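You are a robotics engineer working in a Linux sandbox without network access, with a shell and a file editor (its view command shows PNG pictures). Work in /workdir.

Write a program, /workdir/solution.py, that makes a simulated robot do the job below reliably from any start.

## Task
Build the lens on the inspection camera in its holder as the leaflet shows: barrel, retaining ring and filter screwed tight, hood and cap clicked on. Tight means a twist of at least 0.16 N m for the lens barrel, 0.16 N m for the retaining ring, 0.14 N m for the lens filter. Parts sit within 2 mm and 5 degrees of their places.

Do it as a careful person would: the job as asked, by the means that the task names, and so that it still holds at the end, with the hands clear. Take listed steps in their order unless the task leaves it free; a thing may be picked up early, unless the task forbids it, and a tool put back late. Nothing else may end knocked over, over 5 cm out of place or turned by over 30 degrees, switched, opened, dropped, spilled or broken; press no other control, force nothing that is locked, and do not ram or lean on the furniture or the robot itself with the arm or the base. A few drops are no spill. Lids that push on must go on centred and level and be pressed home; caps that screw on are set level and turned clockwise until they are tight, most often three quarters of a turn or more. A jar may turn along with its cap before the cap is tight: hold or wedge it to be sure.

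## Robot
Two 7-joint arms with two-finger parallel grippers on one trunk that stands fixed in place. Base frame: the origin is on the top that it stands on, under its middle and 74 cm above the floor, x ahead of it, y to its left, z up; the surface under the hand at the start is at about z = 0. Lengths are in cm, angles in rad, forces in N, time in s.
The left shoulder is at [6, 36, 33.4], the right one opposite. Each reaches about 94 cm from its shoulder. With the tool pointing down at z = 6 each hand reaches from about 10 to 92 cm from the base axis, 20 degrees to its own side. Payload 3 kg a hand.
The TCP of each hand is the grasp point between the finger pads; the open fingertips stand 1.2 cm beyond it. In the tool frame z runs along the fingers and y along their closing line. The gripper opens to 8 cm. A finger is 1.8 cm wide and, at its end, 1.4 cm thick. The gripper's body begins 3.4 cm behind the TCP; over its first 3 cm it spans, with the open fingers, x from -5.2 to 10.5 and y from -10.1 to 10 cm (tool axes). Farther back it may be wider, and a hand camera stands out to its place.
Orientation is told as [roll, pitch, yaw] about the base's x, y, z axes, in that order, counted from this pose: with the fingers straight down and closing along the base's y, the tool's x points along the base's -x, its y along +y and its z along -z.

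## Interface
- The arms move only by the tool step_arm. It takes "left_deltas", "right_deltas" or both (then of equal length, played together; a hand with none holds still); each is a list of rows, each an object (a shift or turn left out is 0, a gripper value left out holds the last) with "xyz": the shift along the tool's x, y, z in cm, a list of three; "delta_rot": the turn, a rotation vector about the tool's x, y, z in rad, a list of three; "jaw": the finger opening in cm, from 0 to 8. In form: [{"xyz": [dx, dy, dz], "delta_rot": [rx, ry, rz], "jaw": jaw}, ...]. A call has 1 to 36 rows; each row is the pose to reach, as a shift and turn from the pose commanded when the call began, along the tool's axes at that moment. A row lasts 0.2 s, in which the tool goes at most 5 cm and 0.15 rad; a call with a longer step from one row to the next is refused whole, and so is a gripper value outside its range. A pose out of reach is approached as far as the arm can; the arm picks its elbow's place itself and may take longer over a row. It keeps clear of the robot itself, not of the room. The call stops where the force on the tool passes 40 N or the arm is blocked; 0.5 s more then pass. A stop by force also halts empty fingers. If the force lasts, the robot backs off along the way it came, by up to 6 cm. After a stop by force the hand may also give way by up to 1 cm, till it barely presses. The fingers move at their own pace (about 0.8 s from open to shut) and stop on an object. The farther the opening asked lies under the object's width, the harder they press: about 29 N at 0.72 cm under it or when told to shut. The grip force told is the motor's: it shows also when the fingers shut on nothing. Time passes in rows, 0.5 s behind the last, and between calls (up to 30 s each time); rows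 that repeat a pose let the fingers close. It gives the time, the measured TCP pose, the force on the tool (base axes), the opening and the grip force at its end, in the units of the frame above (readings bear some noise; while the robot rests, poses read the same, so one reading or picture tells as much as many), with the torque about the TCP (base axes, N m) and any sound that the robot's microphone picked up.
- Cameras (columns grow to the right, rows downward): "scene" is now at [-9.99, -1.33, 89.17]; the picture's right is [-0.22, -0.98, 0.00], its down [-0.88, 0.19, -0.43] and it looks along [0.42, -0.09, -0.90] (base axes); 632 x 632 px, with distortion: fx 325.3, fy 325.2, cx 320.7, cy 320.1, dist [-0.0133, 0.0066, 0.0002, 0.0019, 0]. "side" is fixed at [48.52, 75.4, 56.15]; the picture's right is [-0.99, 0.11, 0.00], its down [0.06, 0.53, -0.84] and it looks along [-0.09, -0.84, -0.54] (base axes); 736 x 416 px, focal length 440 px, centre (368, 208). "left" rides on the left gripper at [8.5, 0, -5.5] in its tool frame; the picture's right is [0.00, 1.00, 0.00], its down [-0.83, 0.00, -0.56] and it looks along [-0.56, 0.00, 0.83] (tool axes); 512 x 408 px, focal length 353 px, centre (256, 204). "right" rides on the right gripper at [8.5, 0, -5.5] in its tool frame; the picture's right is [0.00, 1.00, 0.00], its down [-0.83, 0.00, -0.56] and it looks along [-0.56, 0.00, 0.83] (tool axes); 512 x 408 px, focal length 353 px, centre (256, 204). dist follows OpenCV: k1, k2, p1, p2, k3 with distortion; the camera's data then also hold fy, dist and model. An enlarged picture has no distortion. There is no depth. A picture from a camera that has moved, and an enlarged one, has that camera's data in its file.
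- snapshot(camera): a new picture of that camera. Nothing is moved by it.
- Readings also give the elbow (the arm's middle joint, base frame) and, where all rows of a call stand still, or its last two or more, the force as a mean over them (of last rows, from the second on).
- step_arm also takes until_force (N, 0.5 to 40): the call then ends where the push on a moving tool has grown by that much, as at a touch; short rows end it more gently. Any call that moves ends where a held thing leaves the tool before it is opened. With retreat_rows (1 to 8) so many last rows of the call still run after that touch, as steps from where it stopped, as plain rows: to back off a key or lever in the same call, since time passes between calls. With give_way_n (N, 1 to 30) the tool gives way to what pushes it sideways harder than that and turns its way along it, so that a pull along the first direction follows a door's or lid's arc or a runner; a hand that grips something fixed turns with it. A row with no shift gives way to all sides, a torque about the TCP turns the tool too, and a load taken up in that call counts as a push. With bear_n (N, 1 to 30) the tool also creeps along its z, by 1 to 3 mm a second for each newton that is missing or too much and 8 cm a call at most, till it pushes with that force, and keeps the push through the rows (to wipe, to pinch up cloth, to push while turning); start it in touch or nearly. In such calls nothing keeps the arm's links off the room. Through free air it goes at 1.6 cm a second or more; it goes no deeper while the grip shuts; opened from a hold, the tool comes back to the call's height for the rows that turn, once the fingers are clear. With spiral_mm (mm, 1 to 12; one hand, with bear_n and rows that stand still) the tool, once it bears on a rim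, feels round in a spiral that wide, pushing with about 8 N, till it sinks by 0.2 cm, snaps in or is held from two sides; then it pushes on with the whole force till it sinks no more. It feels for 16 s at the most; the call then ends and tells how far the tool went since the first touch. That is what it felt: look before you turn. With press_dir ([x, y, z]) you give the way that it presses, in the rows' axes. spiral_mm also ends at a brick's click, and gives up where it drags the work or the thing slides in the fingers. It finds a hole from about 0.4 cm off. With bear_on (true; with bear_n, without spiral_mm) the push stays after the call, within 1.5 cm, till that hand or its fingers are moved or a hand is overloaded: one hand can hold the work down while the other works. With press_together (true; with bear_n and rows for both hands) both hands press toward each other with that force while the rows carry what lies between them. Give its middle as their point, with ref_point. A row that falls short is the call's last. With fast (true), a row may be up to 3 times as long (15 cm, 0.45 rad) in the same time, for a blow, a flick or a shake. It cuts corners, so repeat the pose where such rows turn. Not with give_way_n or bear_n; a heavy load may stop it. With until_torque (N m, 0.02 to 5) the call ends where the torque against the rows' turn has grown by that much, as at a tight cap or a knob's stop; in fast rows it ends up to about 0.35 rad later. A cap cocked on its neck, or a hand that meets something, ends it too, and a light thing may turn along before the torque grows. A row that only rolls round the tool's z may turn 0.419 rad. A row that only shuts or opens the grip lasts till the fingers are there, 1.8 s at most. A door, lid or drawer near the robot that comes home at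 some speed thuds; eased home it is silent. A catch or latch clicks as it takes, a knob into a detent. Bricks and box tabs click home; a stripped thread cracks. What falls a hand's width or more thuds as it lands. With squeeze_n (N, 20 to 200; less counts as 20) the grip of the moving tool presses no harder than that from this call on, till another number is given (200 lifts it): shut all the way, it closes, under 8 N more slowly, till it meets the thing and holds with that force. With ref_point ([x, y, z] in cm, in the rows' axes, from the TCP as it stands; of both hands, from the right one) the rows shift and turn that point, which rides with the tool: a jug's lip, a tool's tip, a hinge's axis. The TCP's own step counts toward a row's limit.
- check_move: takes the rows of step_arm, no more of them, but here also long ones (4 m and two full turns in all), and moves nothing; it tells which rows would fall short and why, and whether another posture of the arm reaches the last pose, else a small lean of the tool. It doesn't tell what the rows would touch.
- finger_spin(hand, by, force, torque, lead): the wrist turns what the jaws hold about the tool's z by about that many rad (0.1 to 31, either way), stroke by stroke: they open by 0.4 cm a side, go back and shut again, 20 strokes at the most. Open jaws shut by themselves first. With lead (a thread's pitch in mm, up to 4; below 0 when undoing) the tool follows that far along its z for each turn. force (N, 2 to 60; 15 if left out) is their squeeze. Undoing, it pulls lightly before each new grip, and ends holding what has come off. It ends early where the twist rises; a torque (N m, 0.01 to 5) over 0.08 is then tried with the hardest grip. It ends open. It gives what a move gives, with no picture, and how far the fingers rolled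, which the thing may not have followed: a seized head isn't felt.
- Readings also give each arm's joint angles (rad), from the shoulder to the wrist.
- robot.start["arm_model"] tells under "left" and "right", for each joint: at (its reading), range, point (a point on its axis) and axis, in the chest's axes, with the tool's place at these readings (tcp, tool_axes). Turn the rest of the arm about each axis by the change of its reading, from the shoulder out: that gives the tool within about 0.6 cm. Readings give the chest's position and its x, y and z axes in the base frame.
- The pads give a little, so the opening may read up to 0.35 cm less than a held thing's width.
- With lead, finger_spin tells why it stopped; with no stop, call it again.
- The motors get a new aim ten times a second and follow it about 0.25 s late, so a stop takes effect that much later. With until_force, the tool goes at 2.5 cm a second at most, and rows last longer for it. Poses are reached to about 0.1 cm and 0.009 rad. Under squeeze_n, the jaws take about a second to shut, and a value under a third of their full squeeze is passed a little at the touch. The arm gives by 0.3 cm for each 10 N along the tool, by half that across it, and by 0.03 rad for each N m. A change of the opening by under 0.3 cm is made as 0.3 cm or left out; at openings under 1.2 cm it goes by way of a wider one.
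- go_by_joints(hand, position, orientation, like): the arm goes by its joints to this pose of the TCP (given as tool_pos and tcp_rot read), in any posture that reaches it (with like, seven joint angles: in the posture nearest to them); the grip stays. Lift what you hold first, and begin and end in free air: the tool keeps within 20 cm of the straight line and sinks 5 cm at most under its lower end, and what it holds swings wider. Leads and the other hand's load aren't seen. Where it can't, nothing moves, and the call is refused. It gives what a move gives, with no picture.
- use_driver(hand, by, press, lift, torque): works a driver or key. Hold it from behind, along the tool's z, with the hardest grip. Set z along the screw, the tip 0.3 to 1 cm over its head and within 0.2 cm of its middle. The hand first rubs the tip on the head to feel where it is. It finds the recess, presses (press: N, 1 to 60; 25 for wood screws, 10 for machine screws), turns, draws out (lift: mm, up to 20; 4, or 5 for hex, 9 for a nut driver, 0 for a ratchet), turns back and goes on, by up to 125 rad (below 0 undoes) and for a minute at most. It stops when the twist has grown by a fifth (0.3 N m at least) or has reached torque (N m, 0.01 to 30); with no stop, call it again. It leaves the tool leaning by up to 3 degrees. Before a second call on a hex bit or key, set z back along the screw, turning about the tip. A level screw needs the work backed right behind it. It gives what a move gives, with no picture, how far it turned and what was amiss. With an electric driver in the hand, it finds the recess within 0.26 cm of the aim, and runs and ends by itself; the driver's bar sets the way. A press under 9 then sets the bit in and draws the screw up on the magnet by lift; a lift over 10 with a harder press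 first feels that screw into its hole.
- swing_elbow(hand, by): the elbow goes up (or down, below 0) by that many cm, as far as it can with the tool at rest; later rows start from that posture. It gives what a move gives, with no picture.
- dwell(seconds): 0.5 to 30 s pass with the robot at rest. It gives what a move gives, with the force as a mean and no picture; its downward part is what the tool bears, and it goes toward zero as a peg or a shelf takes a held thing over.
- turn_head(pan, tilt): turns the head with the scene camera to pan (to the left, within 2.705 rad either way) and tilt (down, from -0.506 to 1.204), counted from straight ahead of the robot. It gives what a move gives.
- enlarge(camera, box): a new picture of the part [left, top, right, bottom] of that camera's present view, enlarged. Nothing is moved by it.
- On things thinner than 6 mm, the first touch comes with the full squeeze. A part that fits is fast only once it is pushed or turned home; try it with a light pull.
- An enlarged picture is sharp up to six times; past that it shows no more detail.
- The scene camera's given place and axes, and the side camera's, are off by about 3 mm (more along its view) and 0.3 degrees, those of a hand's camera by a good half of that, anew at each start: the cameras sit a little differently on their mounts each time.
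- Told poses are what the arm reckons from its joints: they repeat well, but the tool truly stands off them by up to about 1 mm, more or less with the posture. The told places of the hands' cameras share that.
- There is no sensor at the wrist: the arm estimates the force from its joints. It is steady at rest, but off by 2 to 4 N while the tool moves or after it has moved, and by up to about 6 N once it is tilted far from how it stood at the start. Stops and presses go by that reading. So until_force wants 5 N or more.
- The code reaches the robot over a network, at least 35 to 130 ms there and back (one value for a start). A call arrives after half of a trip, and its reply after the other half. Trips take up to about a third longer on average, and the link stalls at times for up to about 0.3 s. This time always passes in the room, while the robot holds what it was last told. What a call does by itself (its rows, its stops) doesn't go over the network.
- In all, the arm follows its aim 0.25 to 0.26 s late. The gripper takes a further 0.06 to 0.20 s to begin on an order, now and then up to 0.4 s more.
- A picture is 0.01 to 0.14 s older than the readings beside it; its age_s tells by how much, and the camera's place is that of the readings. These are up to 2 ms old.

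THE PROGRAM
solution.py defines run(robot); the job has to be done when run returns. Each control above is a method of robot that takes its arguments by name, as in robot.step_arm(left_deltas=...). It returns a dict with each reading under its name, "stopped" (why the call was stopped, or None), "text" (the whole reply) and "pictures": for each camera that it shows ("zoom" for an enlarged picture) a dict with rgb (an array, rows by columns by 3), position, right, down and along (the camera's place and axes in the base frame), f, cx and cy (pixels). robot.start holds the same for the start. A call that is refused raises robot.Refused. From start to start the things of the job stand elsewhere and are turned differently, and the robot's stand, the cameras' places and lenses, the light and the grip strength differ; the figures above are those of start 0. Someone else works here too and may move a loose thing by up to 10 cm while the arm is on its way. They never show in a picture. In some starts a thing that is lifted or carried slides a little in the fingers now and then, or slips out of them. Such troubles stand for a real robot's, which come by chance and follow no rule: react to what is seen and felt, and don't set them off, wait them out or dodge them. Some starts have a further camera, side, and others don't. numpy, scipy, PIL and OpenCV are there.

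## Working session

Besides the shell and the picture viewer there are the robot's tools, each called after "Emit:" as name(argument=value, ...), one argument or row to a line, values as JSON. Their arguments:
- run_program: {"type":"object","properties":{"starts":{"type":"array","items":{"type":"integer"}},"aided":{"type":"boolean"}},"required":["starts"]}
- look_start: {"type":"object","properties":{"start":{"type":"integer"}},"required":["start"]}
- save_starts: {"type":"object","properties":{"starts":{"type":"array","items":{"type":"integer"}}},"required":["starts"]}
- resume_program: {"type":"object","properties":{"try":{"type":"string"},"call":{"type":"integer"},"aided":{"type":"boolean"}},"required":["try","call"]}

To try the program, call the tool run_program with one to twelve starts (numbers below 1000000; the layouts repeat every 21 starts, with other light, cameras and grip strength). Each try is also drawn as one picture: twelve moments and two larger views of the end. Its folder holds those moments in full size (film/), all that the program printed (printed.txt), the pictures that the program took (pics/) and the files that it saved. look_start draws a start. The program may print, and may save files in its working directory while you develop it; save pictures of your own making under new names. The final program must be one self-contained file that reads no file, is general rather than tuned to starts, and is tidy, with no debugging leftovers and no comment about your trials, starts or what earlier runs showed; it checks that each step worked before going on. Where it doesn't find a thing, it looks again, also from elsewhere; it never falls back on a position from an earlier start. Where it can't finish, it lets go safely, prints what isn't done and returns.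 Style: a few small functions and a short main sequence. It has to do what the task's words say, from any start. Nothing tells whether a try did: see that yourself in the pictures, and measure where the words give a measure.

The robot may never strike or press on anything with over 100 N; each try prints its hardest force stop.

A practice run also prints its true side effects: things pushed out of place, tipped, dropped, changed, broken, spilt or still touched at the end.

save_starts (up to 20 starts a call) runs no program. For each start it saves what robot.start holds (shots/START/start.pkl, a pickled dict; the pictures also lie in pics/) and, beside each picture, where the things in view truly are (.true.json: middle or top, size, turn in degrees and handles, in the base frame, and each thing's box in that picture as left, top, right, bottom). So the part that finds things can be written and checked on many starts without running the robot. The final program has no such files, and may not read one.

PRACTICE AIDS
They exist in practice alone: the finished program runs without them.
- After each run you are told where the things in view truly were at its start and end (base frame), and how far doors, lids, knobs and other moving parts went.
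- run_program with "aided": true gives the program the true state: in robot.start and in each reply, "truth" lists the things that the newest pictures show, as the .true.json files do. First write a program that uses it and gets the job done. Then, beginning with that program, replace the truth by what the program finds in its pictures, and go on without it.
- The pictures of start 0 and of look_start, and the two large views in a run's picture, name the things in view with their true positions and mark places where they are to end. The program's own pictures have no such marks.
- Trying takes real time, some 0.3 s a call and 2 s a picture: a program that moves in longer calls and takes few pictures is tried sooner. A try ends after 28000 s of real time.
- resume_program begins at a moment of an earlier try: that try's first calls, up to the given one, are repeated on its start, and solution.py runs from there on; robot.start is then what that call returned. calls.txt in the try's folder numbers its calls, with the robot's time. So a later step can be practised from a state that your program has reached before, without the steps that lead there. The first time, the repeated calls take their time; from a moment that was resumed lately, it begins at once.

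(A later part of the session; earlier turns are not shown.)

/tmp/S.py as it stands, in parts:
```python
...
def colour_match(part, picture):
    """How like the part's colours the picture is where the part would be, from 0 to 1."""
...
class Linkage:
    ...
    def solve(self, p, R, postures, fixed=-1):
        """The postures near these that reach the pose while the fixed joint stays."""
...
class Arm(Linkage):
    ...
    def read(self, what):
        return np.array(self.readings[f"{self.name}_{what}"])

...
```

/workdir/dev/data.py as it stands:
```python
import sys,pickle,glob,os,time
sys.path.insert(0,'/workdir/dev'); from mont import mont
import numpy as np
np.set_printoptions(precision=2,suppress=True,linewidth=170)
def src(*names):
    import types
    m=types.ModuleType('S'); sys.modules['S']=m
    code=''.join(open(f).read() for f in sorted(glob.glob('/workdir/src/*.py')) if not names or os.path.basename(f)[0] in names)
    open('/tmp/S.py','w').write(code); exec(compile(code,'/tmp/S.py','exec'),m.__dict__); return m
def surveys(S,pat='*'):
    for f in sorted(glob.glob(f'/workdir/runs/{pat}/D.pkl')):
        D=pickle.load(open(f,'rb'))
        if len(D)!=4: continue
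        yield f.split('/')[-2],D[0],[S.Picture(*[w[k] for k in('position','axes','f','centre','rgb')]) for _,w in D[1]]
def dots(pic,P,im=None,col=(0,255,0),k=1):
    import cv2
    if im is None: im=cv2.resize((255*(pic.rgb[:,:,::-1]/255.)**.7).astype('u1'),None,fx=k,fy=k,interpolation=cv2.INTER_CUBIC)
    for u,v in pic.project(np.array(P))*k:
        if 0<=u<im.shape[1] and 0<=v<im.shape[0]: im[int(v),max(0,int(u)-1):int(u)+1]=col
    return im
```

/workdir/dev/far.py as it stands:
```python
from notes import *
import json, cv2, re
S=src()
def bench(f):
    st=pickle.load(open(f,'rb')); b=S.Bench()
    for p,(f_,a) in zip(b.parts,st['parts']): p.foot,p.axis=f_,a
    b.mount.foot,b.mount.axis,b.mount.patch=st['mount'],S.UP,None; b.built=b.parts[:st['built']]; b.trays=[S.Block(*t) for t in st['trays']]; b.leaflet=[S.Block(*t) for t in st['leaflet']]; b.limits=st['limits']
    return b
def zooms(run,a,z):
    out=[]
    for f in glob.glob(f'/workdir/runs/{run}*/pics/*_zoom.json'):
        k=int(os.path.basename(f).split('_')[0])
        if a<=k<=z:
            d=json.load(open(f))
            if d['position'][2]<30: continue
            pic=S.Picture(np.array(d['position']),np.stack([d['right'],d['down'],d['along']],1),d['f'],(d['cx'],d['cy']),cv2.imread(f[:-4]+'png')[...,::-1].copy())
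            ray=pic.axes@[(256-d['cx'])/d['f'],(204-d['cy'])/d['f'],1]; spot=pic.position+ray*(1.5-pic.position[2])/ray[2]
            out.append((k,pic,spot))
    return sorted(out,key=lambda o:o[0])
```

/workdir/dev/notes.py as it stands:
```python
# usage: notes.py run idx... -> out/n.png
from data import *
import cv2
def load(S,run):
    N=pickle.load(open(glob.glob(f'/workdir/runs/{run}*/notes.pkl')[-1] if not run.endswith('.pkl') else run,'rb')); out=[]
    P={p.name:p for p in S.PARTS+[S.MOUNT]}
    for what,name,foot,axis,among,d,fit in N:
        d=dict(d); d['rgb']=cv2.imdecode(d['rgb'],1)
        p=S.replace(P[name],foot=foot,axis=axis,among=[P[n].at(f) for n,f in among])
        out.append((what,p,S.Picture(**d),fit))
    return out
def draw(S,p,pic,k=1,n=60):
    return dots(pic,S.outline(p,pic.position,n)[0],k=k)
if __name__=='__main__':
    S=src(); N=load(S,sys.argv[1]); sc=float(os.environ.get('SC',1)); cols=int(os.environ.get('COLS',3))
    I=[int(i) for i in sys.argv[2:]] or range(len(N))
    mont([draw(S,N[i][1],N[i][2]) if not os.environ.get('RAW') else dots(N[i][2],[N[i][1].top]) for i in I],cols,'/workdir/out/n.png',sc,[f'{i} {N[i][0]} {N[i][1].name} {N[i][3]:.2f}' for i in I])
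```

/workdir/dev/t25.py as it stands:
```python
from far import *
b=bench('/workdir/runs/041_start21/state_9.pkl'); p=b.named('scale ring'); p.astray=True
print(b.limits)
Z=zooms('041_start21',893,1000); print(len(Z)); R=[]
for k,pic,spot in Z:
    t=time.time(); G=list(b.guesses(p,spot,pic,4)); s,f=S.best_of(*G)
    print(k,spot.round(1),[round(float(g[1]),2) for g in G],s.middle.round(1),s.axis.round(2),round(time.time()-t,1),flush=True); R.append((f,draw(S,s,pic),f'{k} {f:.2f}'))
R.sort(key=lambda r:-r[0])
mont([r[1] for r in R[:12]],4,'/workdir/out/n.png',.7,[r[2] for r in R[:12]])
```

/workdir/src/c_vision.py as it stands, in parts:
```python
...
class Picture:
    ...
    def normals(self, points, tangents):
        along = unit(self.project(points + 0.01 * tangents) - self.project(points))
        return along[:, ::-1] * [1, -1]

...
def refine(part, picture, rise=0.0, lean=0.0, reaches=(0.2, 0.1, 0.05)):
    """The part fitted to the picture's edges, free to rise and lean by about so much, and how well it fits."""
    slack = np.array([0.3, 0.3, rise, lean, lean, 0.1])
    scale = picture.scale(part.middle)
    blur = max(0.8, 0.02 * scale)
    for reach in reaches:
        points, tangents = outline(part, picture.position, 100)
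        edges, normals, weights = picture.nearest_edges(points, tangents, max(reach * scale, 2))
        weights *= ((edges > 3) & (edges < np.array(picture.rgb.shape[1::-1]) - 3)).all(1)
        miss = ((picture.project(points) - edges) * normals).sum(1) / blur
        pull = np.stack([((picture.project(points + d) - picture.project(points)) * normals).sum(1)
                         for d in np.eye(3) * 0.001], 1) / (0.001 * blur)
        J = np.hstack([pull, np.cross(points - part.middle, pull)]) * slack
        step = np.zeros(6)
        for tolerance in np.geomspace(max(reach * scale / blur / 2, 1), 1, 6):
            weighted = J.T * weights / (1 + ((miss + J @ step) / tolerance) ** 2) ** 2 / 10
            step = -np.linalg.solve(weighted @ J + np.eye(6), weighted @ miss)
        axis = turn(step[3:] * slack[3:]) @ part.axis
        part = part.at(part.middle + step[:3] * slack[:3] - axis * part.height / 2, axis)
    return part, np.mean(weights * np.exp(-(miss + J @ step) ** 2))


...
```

View /workdir/out/n.png

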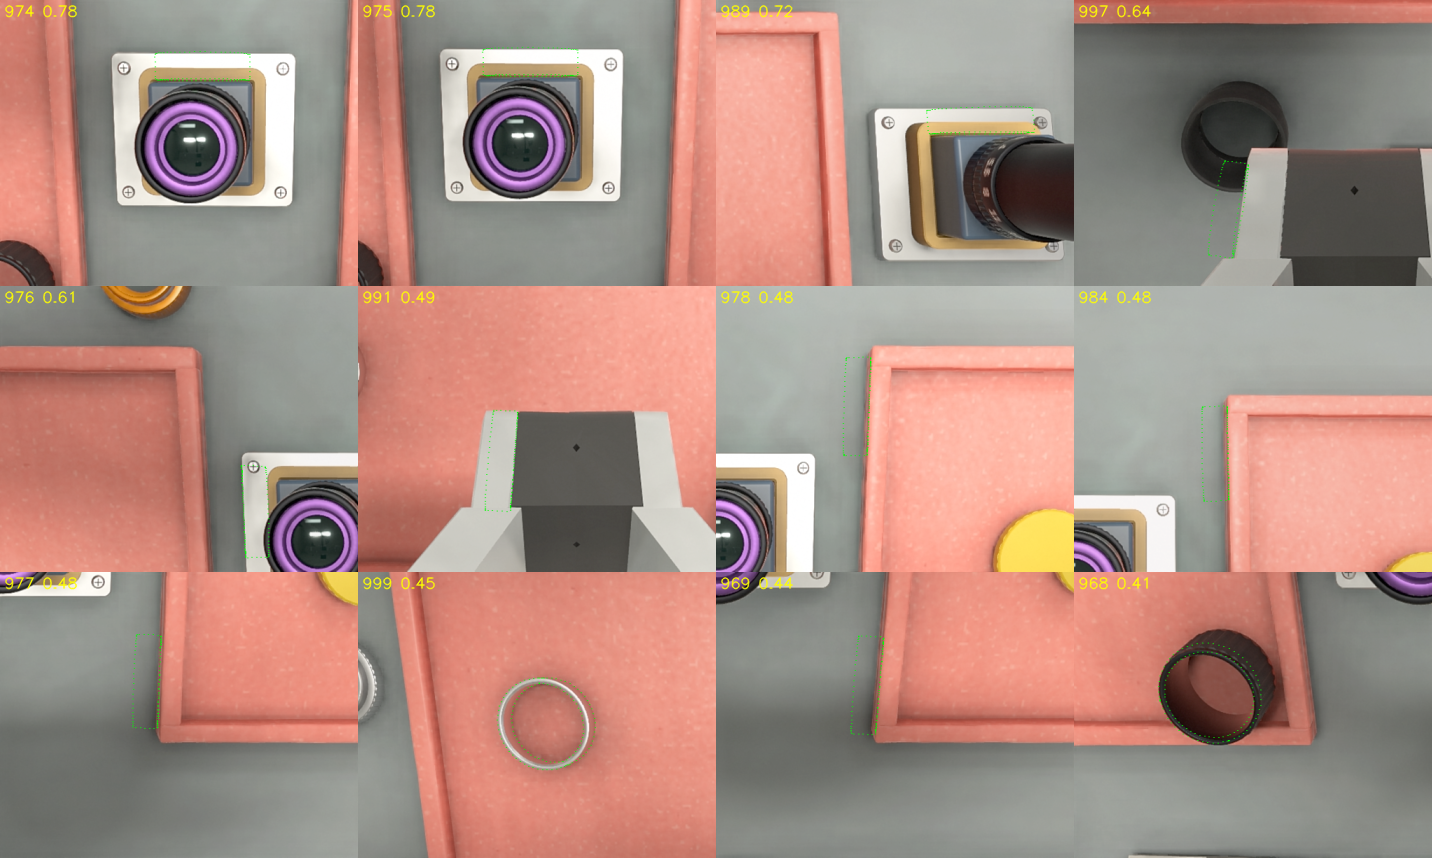

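```bash
cd /workdir && python3 - <<'E'
import re
f='src/c_vision.py'; s=open(f).read()
s=s.replace('''    return part, np.mean(weights * np.exp(-(miss + J @ step) ** 2))
''','''    on_edge = weights * np.exp(-(miss + J @ step) ** 2)
    if WORST[0]: return part, np.linalg.eigvals(np.linalg.solve(normals.T @ normals, normals.T * on_edge @ normals)).real.min()
    return part, np.mean(on_edge)
WORST = [1]
''')
open(f,'w').write(s)
E
cat > dev/t26.py <<'E'
from far import *
import collections
R=collections.defaultdict(list)
for run in ('041_start21','041_start23','038','040'):
    for i,(what,p,pic,f0) in enumerate(load(S,run)):
        if what=='mount': continue
        S.WORST[0]=0; a=S.refine(p,pic,rise=.03,lean=.01,reaches=(.05,))[1]; S.WORST[0]=1; w=S.refine(p,pic,rise=.03,lean=.01,reaches=(.05,))[1]
        R[what,p.name].append(f'{a:.2f}/{w:.2f}')
for k in sorted(R): print(k,*R[k])
E
python3 dev/t26.py; python3 dev/t25.py
```

```text
('held', 'aperture stop') 0.74/0.72 0.64/0.62 0.69/0.68 0.73/0.71
('held', 'dust cap') 0.71/0.68 0.68/0.61 0.43/0.31
('held', 'focus ring') 0.61/0.58 0.69/0.67
('held', 'front lens cell') 0.77/0.71 0.73/0.69 0.78/0.74
('held', 'iris ring') 0.82/0.73 0.81/0.78 0.58/0.52 0.58/0.57 0.57/0.52
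('held', 'lens barrel') 0.41/0.25 0.45/0.29 0.56/0.49 0.15/0.11 0.20/0.19 0.31/0.29 0.31/0.27 0.31/0.29 0.30/0.28 0.27/0.26 0.32/0.31 0.58/0.53 0.61/0.53 0.53/0.45 0.10/0.09 0.22/0.17 0.30/0.26 0.46/0.28 0.42/0.29 0.64/0.56
('held', 'lens filter') 0.76/0.63 0.22/0.17 0.54/0.42 0.58/0.47
('held', 'lens hood') 0.62/0.59
('held', 'long spacer') 0.70/0.59 0.73/0.55 0.72/0.55 0.64/0.54 0.62/0.52 0.64/0.56 0.62/0.58 0.54/0.46 0.63/0.60 0.67/0.56 0.62/0.53 0.62/0.55 0.63/0.54 0.62/0.51 0.66/0.60 0.58/0.54 0.62/0.55 0.64/0.64 0.68/0.64 0.65/0.61 0.68/0.62 0.61/0.58 0.55/0.48 0.66/0.55 0.59/0.54 0.64/0.50 0.66/0.55
('held', 'rear lens cell') 0.80/0.78 0.73/0.71 0.56/0.49 0.56/0.56 0.83/0.77 0.87/0.79 0.74/0.64
('held', 'retaining ring') 0.50/0.48 0.57/0.55
('held', 'scale ring') 0.69/0.64 0.64/0.61 0.66/0.64
('held', 'second lens cell') 0.78/0.73 0.71/0.69 0.76/0.71
('held', 'short spacer') 0.70/0.56 0.77/0.71 0.72/0.70 0.65/0.58 0.50/0.36 0.67/0.59 0.61/0.53
('held', 'third lens cell') 0.81/0.79 0.76/0.72 0.77/0.72 0.45/0.43 0.55/0.40 0.57/0.36 0.47/0.36 0.51/0.40 0.62/0.54 0.49/0.44
('inspect', 'aperture stop') 0.60/0.57 0.64/0.55 0.56/0.50 0.60/0.51 0.61/0.59 0.11/0.09 0.61/0.58 0.64/0.63 0.65/0.61 0.65/0.62
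('inspect', 'dust cap') 0.78/0.74 0.85/0.76 0.64/0.63 0.71/0.69
('inspect', 'focus ring') 0.71/0.66 0.67/0.65 0.65/0.61 0.62/0.59
('inspect', 'front lens cell') 0.80/0.78 0.73/0.70 0.76/0.73 0.68/0.65 0.78/0.71 0.70/0.59
('inspect', 'iris ring') 0.38/0.33 0.80/0.79 0.62/0.53 0.55/0.47 0.60/0.51 0.63/0.59 0.59/0.52 0.53/0.48
('inspect', 'lens barrel') 0.57/0.53 0.58/0.55 0.47/0.46 0.50/0.47 0.61/0.57 0.69/0.68 0.61/0.57 0.62/0.61 0.49/0.46 0.56/0.55 0.51/0.47 0.53/0.47 0.58/0.57 0.67/0.61 0.55/0.44 0.53/0.48 0.56/0.54 0.66/0.61
('inspect', 'lens filter') 0.70/0.66 0.66/0.63 0.64/0.61 0.72/0.60 0.66/0.64 0.59/0.55 0.65/0.57 0.47/0.30 0.67/0.65 0.68/0.57 0.65/0.62 0.58/0.54 0.66/0.63 0.57/0.53 0.64/0.60 0.70/0.63 0.66/0.59 0.47/0.35
('inspect', 'lens hood') 0.62/0.60 0.70/0.69
('inspect', 'long spacer') 0.68/0.66 0.12/0.12 0.71/0.67 0.65/0.64 0.69/0.67 0.67/0.60 0.11/0.10 0.68/0.63 0.72/0.66 0.68/0.67 0.62/0.56 0.61/0.58 0.59/0.55 0.65/0.61 0.62/0.56 0.66/0.66 0.68/0.64 0.62/0.58 0.57/0.54 0.63/0.60 0.64/0.59 0.67/0.66 0.59/0.52 0.66/0.62 0.62/0.58 0.68/0.67 0.64/0.58 0.67/0.56 0.63/0.61
('inspect', 'rear lens cell') 0.81/0.73 0.79/0.74 0.84/0.78 0.77/0.76 0.83/0.80 0.75/0.72 0.69/0.60 0.65/0.60 0.74/0.68 0.79/0.70 0.77/0.68 0.80/0.80 0.75/0.67 0.69/0.59
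('inspect', 'retaining ring') 0.52/0.48 0.47/0.38 0.48/0.45 0.40/0.31 0.43/0.37 0.40/0.32 0.56/0.54 0.52/0.46
('inspect', 'scale ring') 0.74/0.70 0.68/0.67 0.09/0.08 0.15/0.13 0.21/0.18 0.29/0.19 0.28/0.28 0.20/0.17 0.70/0.67 0.62/0.60 0.85/0.83 0.73/0.65
('inspect', 'second lens cell') 0.74/0.69 0.72/0.65 0.75/0.67 0.69/0.65 0.77/0.72 0.70/0.66
('inspect', 'short spacer') 0.67/0.61 0.60/0.58 0.63/0.59 0.52/0.51 0.69/0.66 0.63/0.62 0.74/0.39 0.63/0.48 0.67/0.59 0.67/0.59
('inspect', 'third lens cell') 0.79/0.73 0.79/0.75 0.72/0.62 0.73/0.69 0.74/0.71 0.65/0.59 0.64/0.56 0.68/0.60 0.48/0.42 0.44/0.26 0.43/0.38 0.44/0.40 0.56/0.36 0.50/0.44 0.46/0.43 0.34/0.28
('seat', 'aperture stop') 0.71/0.71 0.71/0.71 0.71/0.69 0.70/0.68
('seat', 'dust cap') 0.91/0.84
('seat', 'focus ring') 0.66/0.64 0.75/0.70
('seat', 'front lens cell') 0.82/0.78 0.74/0.71 0.81/0.70
('seat', 'iris ring') 0.46/0.42 0.40/0.37 0.72/0.65 0.73/0.65 0.77/0.69
('seat', 'lens barrel') 0.63/0.57 0.66/0.59 0.68/0.61
('seat', 'lens filter') 0.77/0.71
('seat', 'lens hood') 0.73/0.65
('seat', 'long spacer') 0.75/0.74 0.65/0.63 0.73/0.68 0.67/0.62
('seat', 'rear lens cell') 0.81/0.81 0.82/0.80 0.80/0.76
('seat', 'retaining ring') 0.57/0.48 0.57/0.50
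('seat', 'scale ring') 0.76/0.72 0.75/0.72
('seat', 'second lens cell') 0.80/0.75 0.75/0.70 0.84/0.81
('seat', 'short spacer') 0.67/0.67 0.62/0.60 0.56/0.49
('seat', 'third lens cell') 0.79/0.75 0.78/0.75 0.83/0.74 0.65/0.62
('top', 'aperture stop') 0.64/0.63 0.56/0.55 0.57/0.53 0.60/0.52
('top', "camera's mount") 0.89/0.88 0.86/0.84 0.85/0.82
('top', 'front lens cell') 0.57/0.48 0.59/0.57 0.76/0.70
('top', 'lens barrel') 0.62/0.61 0.64/0.53 0.72/0.65 0.70/0.60 0.65/0.62 0.61/0.54 0.70/0.69 0.72/0.71 0.65/0.55
('top', 'lens filter') 0.73/0.70
('top', 'lens hood') 0.77/0.71
('top', 'long spacer') 0.55/0.50 0.63/0.59 0.62/0.59
('top', 'rear lens cell') 0.81/0.78 0.81/0.77 0.82/0.80
('top', 'retaining ring') 0.66/0.62 0.59/0.51
('top', 'second lens cell') 0.78/0.75 0.79/0.75 0.84/0.80 0.83/0.79
('top', 'short spacer') 0.52/0.50 0.62/0.60 0.60/0.58
('top', 'third lens cell') 0.86/0.83 0.81/0.80 0.81/0.73 0.76/0.72 0.71/0.69 0.77/0.75 0.69/0.64 0.74/0.72 0.71/0.66 0.72/0.68 0.73/0.71
[-72.65  46.15]
20
968 [ 40.9 -22.6   1.5] [0.0, 0.0, 0.0, 0.46] [ 38.7 -23.3   4.6] [-0.57  0.58  0.58] 3.9
969 [41.  -4.5  1.5] [0.0, 0.0, 0.0, 0.25] [40.3 -3.4  3.8] [ 0.79 -0.05  0.61] 3.8
970 [36.5  5.   1.5] [0.0, 0.0, 0.0, 0.0] [36.5  5.   1.4] [0. 0. 1.] 3.3
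974 [ 31.3 -14.2   1.5] [0.03, 0.22, 0.03, 0.04] [ 30.5 -16.4   2.3] [-0.01  1.   -0.  ] 3.6
975 [ 31.5 -12.6   1.5] [0.03, 0.21, 0.03, 0.04] [ 30.3 -16.5   2.3] [ 0.01  1.   -0.  ] 3.7
976 [ 25.6 -20.8   1.5] [0.0, 0.1, 0.0, 0.31] [ 29.9 -16.6   3.3] [-0.    0.98 -0.17] 4.4
977 [40.9 -4.5  1.5] [0.0, 0.0, 0.0, 0.18] [42.1 -2.6  2.3] [0.91 0.28 0.31] 4.1
978 [25.6 -4.   1.5] [0.09, 0.05, 0.09, 0.18] [24.9 -5.6  2.5] [0.21 0.93 0.3 ] 4.5
982 [ 17.9 -22.2   1.5] [0.0, 0.24, 0.0, 0.0] [ 17.7 -22.1   2.3] [ 0.64  0.77 -0.  ] 3.4
983 [ 22.7 -20.4   1.5] [0.19, 0.06, 0.18, 0.32] [ 18.1 -21.6   2.2] [0.33 0.73 0.6 ] 4.8
984 [23.2 -4.1  1.5] [0.02, 0.04, 0.02, 0.16] [27.4 -5.8  2.9] [-0.27  0.94  0.21] 4.7
985 [8.7 0.2 1.5] [0.0, 0.0, 0.0, 0.0] [8.7 0.2 0.6] [0. 0. 1.] 4.8
989 [ 28.5 -17.1   1.5] [0.0, 0.21, 0.0, 0.37] [ 29.2 -18.3   3.4] [0.   0.92 0.4 ] 5.0
990 [ 23.  -51.4   1.5] [0.0, 0.0, 0.0, 0.19] [ 25.3 -52.5   3.2] [-0.03 -0.67  0.74] 5.0
991 [ 34.6 -35.9   1.5] [0.05, 0.25, 0.05, 0.31] [ 35.8 -37.6   3.2] [ 0.07  1.   -0.07] 5.0
993 [ 34.6 -31.8   1.5] [0.03, 0.23, 0.03, 0.22] [ 35.8 -29.9   3.1] [-0.03  1.    0.  ] 4.8
997 [ 49.2 -39.1   1.5] [0.0, 0.36, 0.0, 0.0] [ 51.7 -38.    2.3] [0.09 1.   0.  ] 3.5
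998 [ 40.9 -52.3   1.5] [0.0, 0.12, 0.0, 0.2] [ 38.7 -52.8   2.6] [ 0.01 -0.65  0.76] 4.6
999 [ 31.3 -48.    1.5] [0.35, 0.0, 0.34, 0.39] [ 31.8 -47.3   2.2] [-0.05  0.37  0.93] 4.5
1000 [ 25.5 -49.4   1.5] [0.0, 0.0, 0.0, 0.29] [ 25.4 -51.9   3.3] [-0.02 -0.82  0.58] 4.6
```

```bash
cd /workdir && python3 dev/notes.py 041_start23 59 60 61 62 63 64 && cp out/n.png out/n1.png && python3 dev/notes.py 041_start21 70 71 72 74 68 62
```

```text
(no output)
```

View /workdir/out/n1.png

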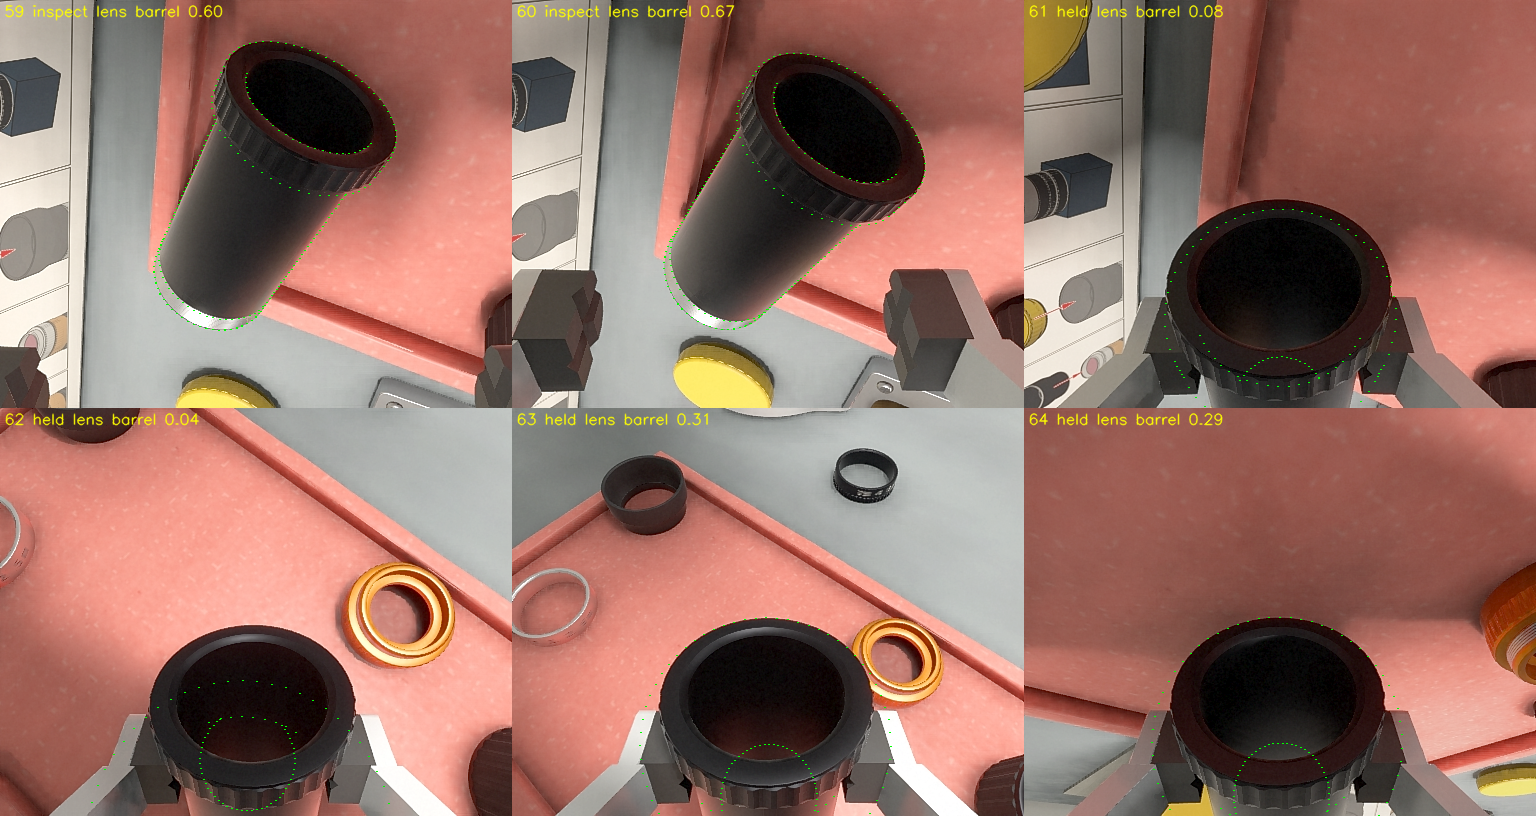

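View /workdir/out/n.png

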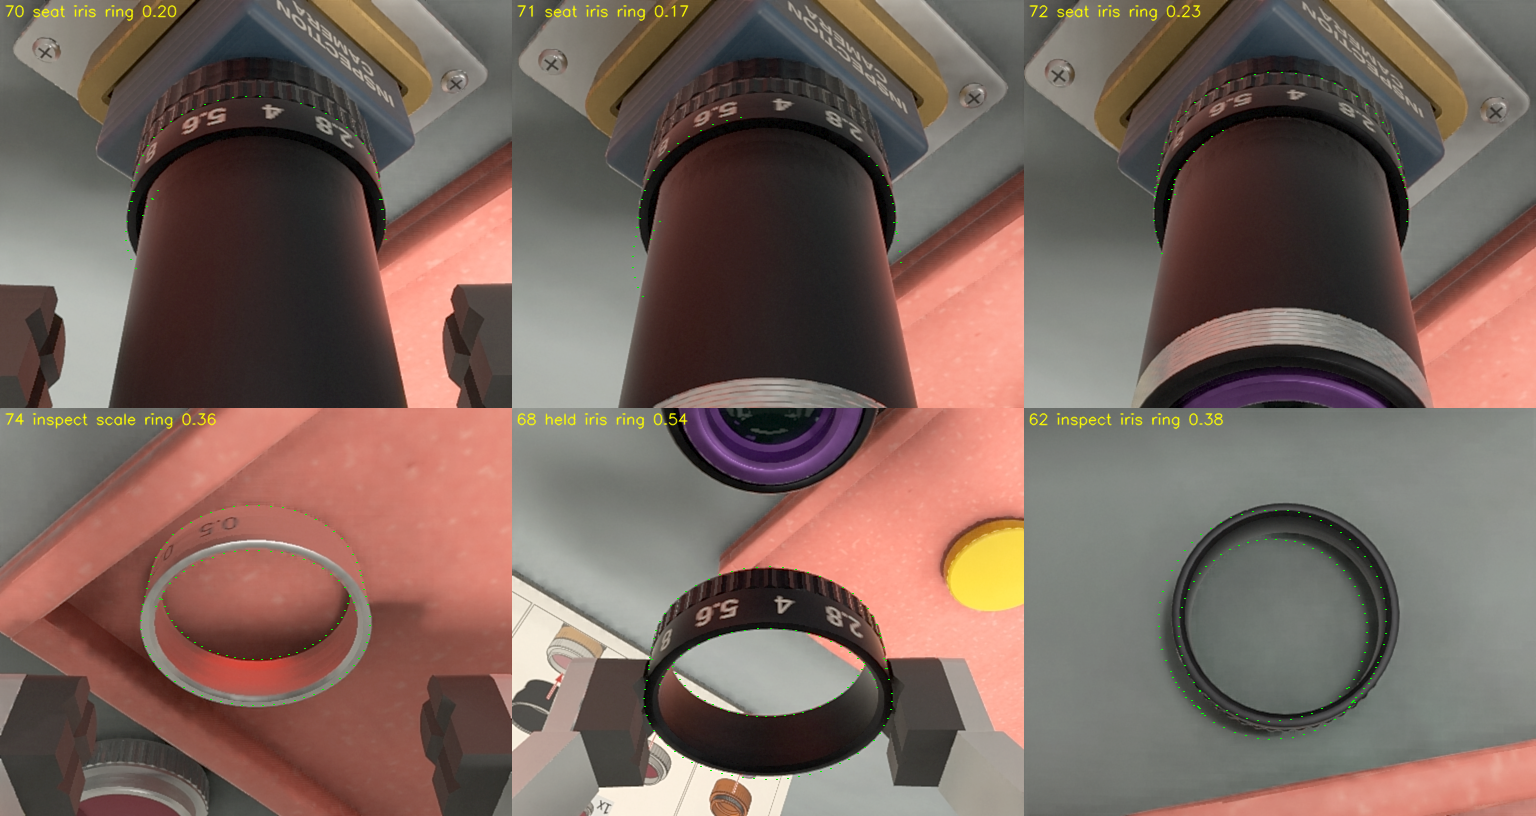

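```bash
cd /workdir && cat > dev/t27.py <<'E'
from far import *
import collections
R=collections.defaultdict(list)
for run in ('041_start21','041_start23','038','040'):
    for i,(what,p,pic,f0) in enumerate(load(S,run)):
        if what=='mount': continue
        c=S.colour_match(p,pic)
        R[p.name].append((c,run[-2:],i,what,f0))
for k in sorted(R): print(k,len(R[k]),[f'{c:.2f} {r}:{i} {w} {f:.2f}' for c,r,i,w,f in sorted(R[k]) if c<.8])
E
python3 dev/t27.py
```

```text
aperture stop 22 ['0.01 38:1 inspect 0.00']
camera's mount 3 ['0.07 21:19 top 0.89', '0.12 23:15 top 0.80', '0.26 40:29 top 0.83']
dust cap 8 []
focus ring 8 []
front lens cell 15 []
iris ring 18 ['0.31 21:72 seat 0.23', '0.44 21:70 seat 0.20', '0.46 21:71 seat 0.17', '0.56 23:82 seat 0.41', '0.62 23:80 held 0.36']
lens barrel 50 ['0.18 23:62 held 0.04', '0.54 23:61 held 0.08', '0.71 23:91 top 0.63', '0.71 38:58 top 0.60', '0.72 23:73 inspect 0.31', '0.72 23:86 top 0.68', '0.75 21:69 top 0.58']
lens filter 24 []
lens hood 5 []
long spacer 63 ['0.20 23:43 inspect 0.02']
rear lens cell 27 ['0.76 40:20 held 0.41']
retaining ring 14 []
scale ring 17 ['0.64 23:87 seat 0.48']
second lens cell 16 []
short spacer 23 []
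third lens cell 41 ['0.44 40:53 held 0.24']
```

```bash
cd /workdir && cat > dev/t28.py <<'E'
from far import *
for run,idx in (('041_start21',[62,73,74]),('041_start23',[83,84,73,74,112,113])):
    N=load(S,run)
    for i in idx:
        what,p,pic,f0=N[i]
        out=[]
        for kw in ({},{'rise':.03},{'lean':.01},{'rise':.03,'lean':.01}):
            q,f=S.refine(p,pic,**kw); out.append(f'{f:.2f} {(q.foot-p.foot).round(2)}')
        print(run[-2:],i,p.name,round(f0,2),'colour',round(S.colour_match(p,pic),2),*out)
E
python3 dev/t28.py
```

```text
21 62 iris ring 0.38 colour 1.0 0.31 [-0. -0.  0.] 0.32 [-0.    0.    0.01] 0.34 [-0.    0.01  0.  ] 0.34 [-0.    0.01  0.01]
21 73 scale ring 0.63 colour 0.99 0.57 [ 0. -0.  0.] 0.69 [-0.03  0.02  0.05] 0.75 [-0.01  0.01  0.  ] 0.79 [-0.02  0.02  0.03]
21 74 scale ring 0.36 colour 0.99 0.29 [0. 0. 0.] 0.67 [-0.04  0.03  0.08] 0.57 [ 0.01 -0.02  0.  ] 0.72 [-0.02  0.01  0.05]
23 83 scale ring 0.62 colour 1.0 0.57 [ 0. -0.  0.] 0.61 [-0.01 -0.01  0.05] 0.76 [0.02 0.02 0.  ] 0.79 [0.   0.01 0.03]
23 84 scale ring 0.46 colour 0.99 0.41 [-0. -0.  0.] 0.57 [-0.02 -0.03  0.08] 0.55 [0.03 0.04 0.  ] 0.79 [-0.   -0.    0.05]
23 73 lens barrel 0.31 colour 0.72 0.38 [-0.  0.  0.] 0.65 [-0.02 -0.05 -0.11] 0.45 [-0.02 -0.04  0.  ] 0.65 [-0.03 -0.06 -0.11]
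23 74 lens barrel 0.35 colour 0.81 0.43 [-0. -0.  0.] 0.71 [-0.04 -0.07 -0.11] 0.50 [-0.04 -0.05  0.  ] 0.73 [-0.06 -0.08 -0.11]
23 112 dust cap 0.6 colour 1.0 0.57 [0.03 0.02 0.  ] 0.65 [ 0.05  0.03 -0.04] 0.67 [0.02 0.01 0.  ] 0.66 [ 0.03  0.02 -0.02]
23 113 dust cap 0.55 colour 1.0 0.47 [ 0. -0.  0.] 0.71 [ 0.03  0.01 -0.04] 0.69 [-0.01 -0.02  0.  ] 0.73 [ 0.01 -0.   -0.03]
```

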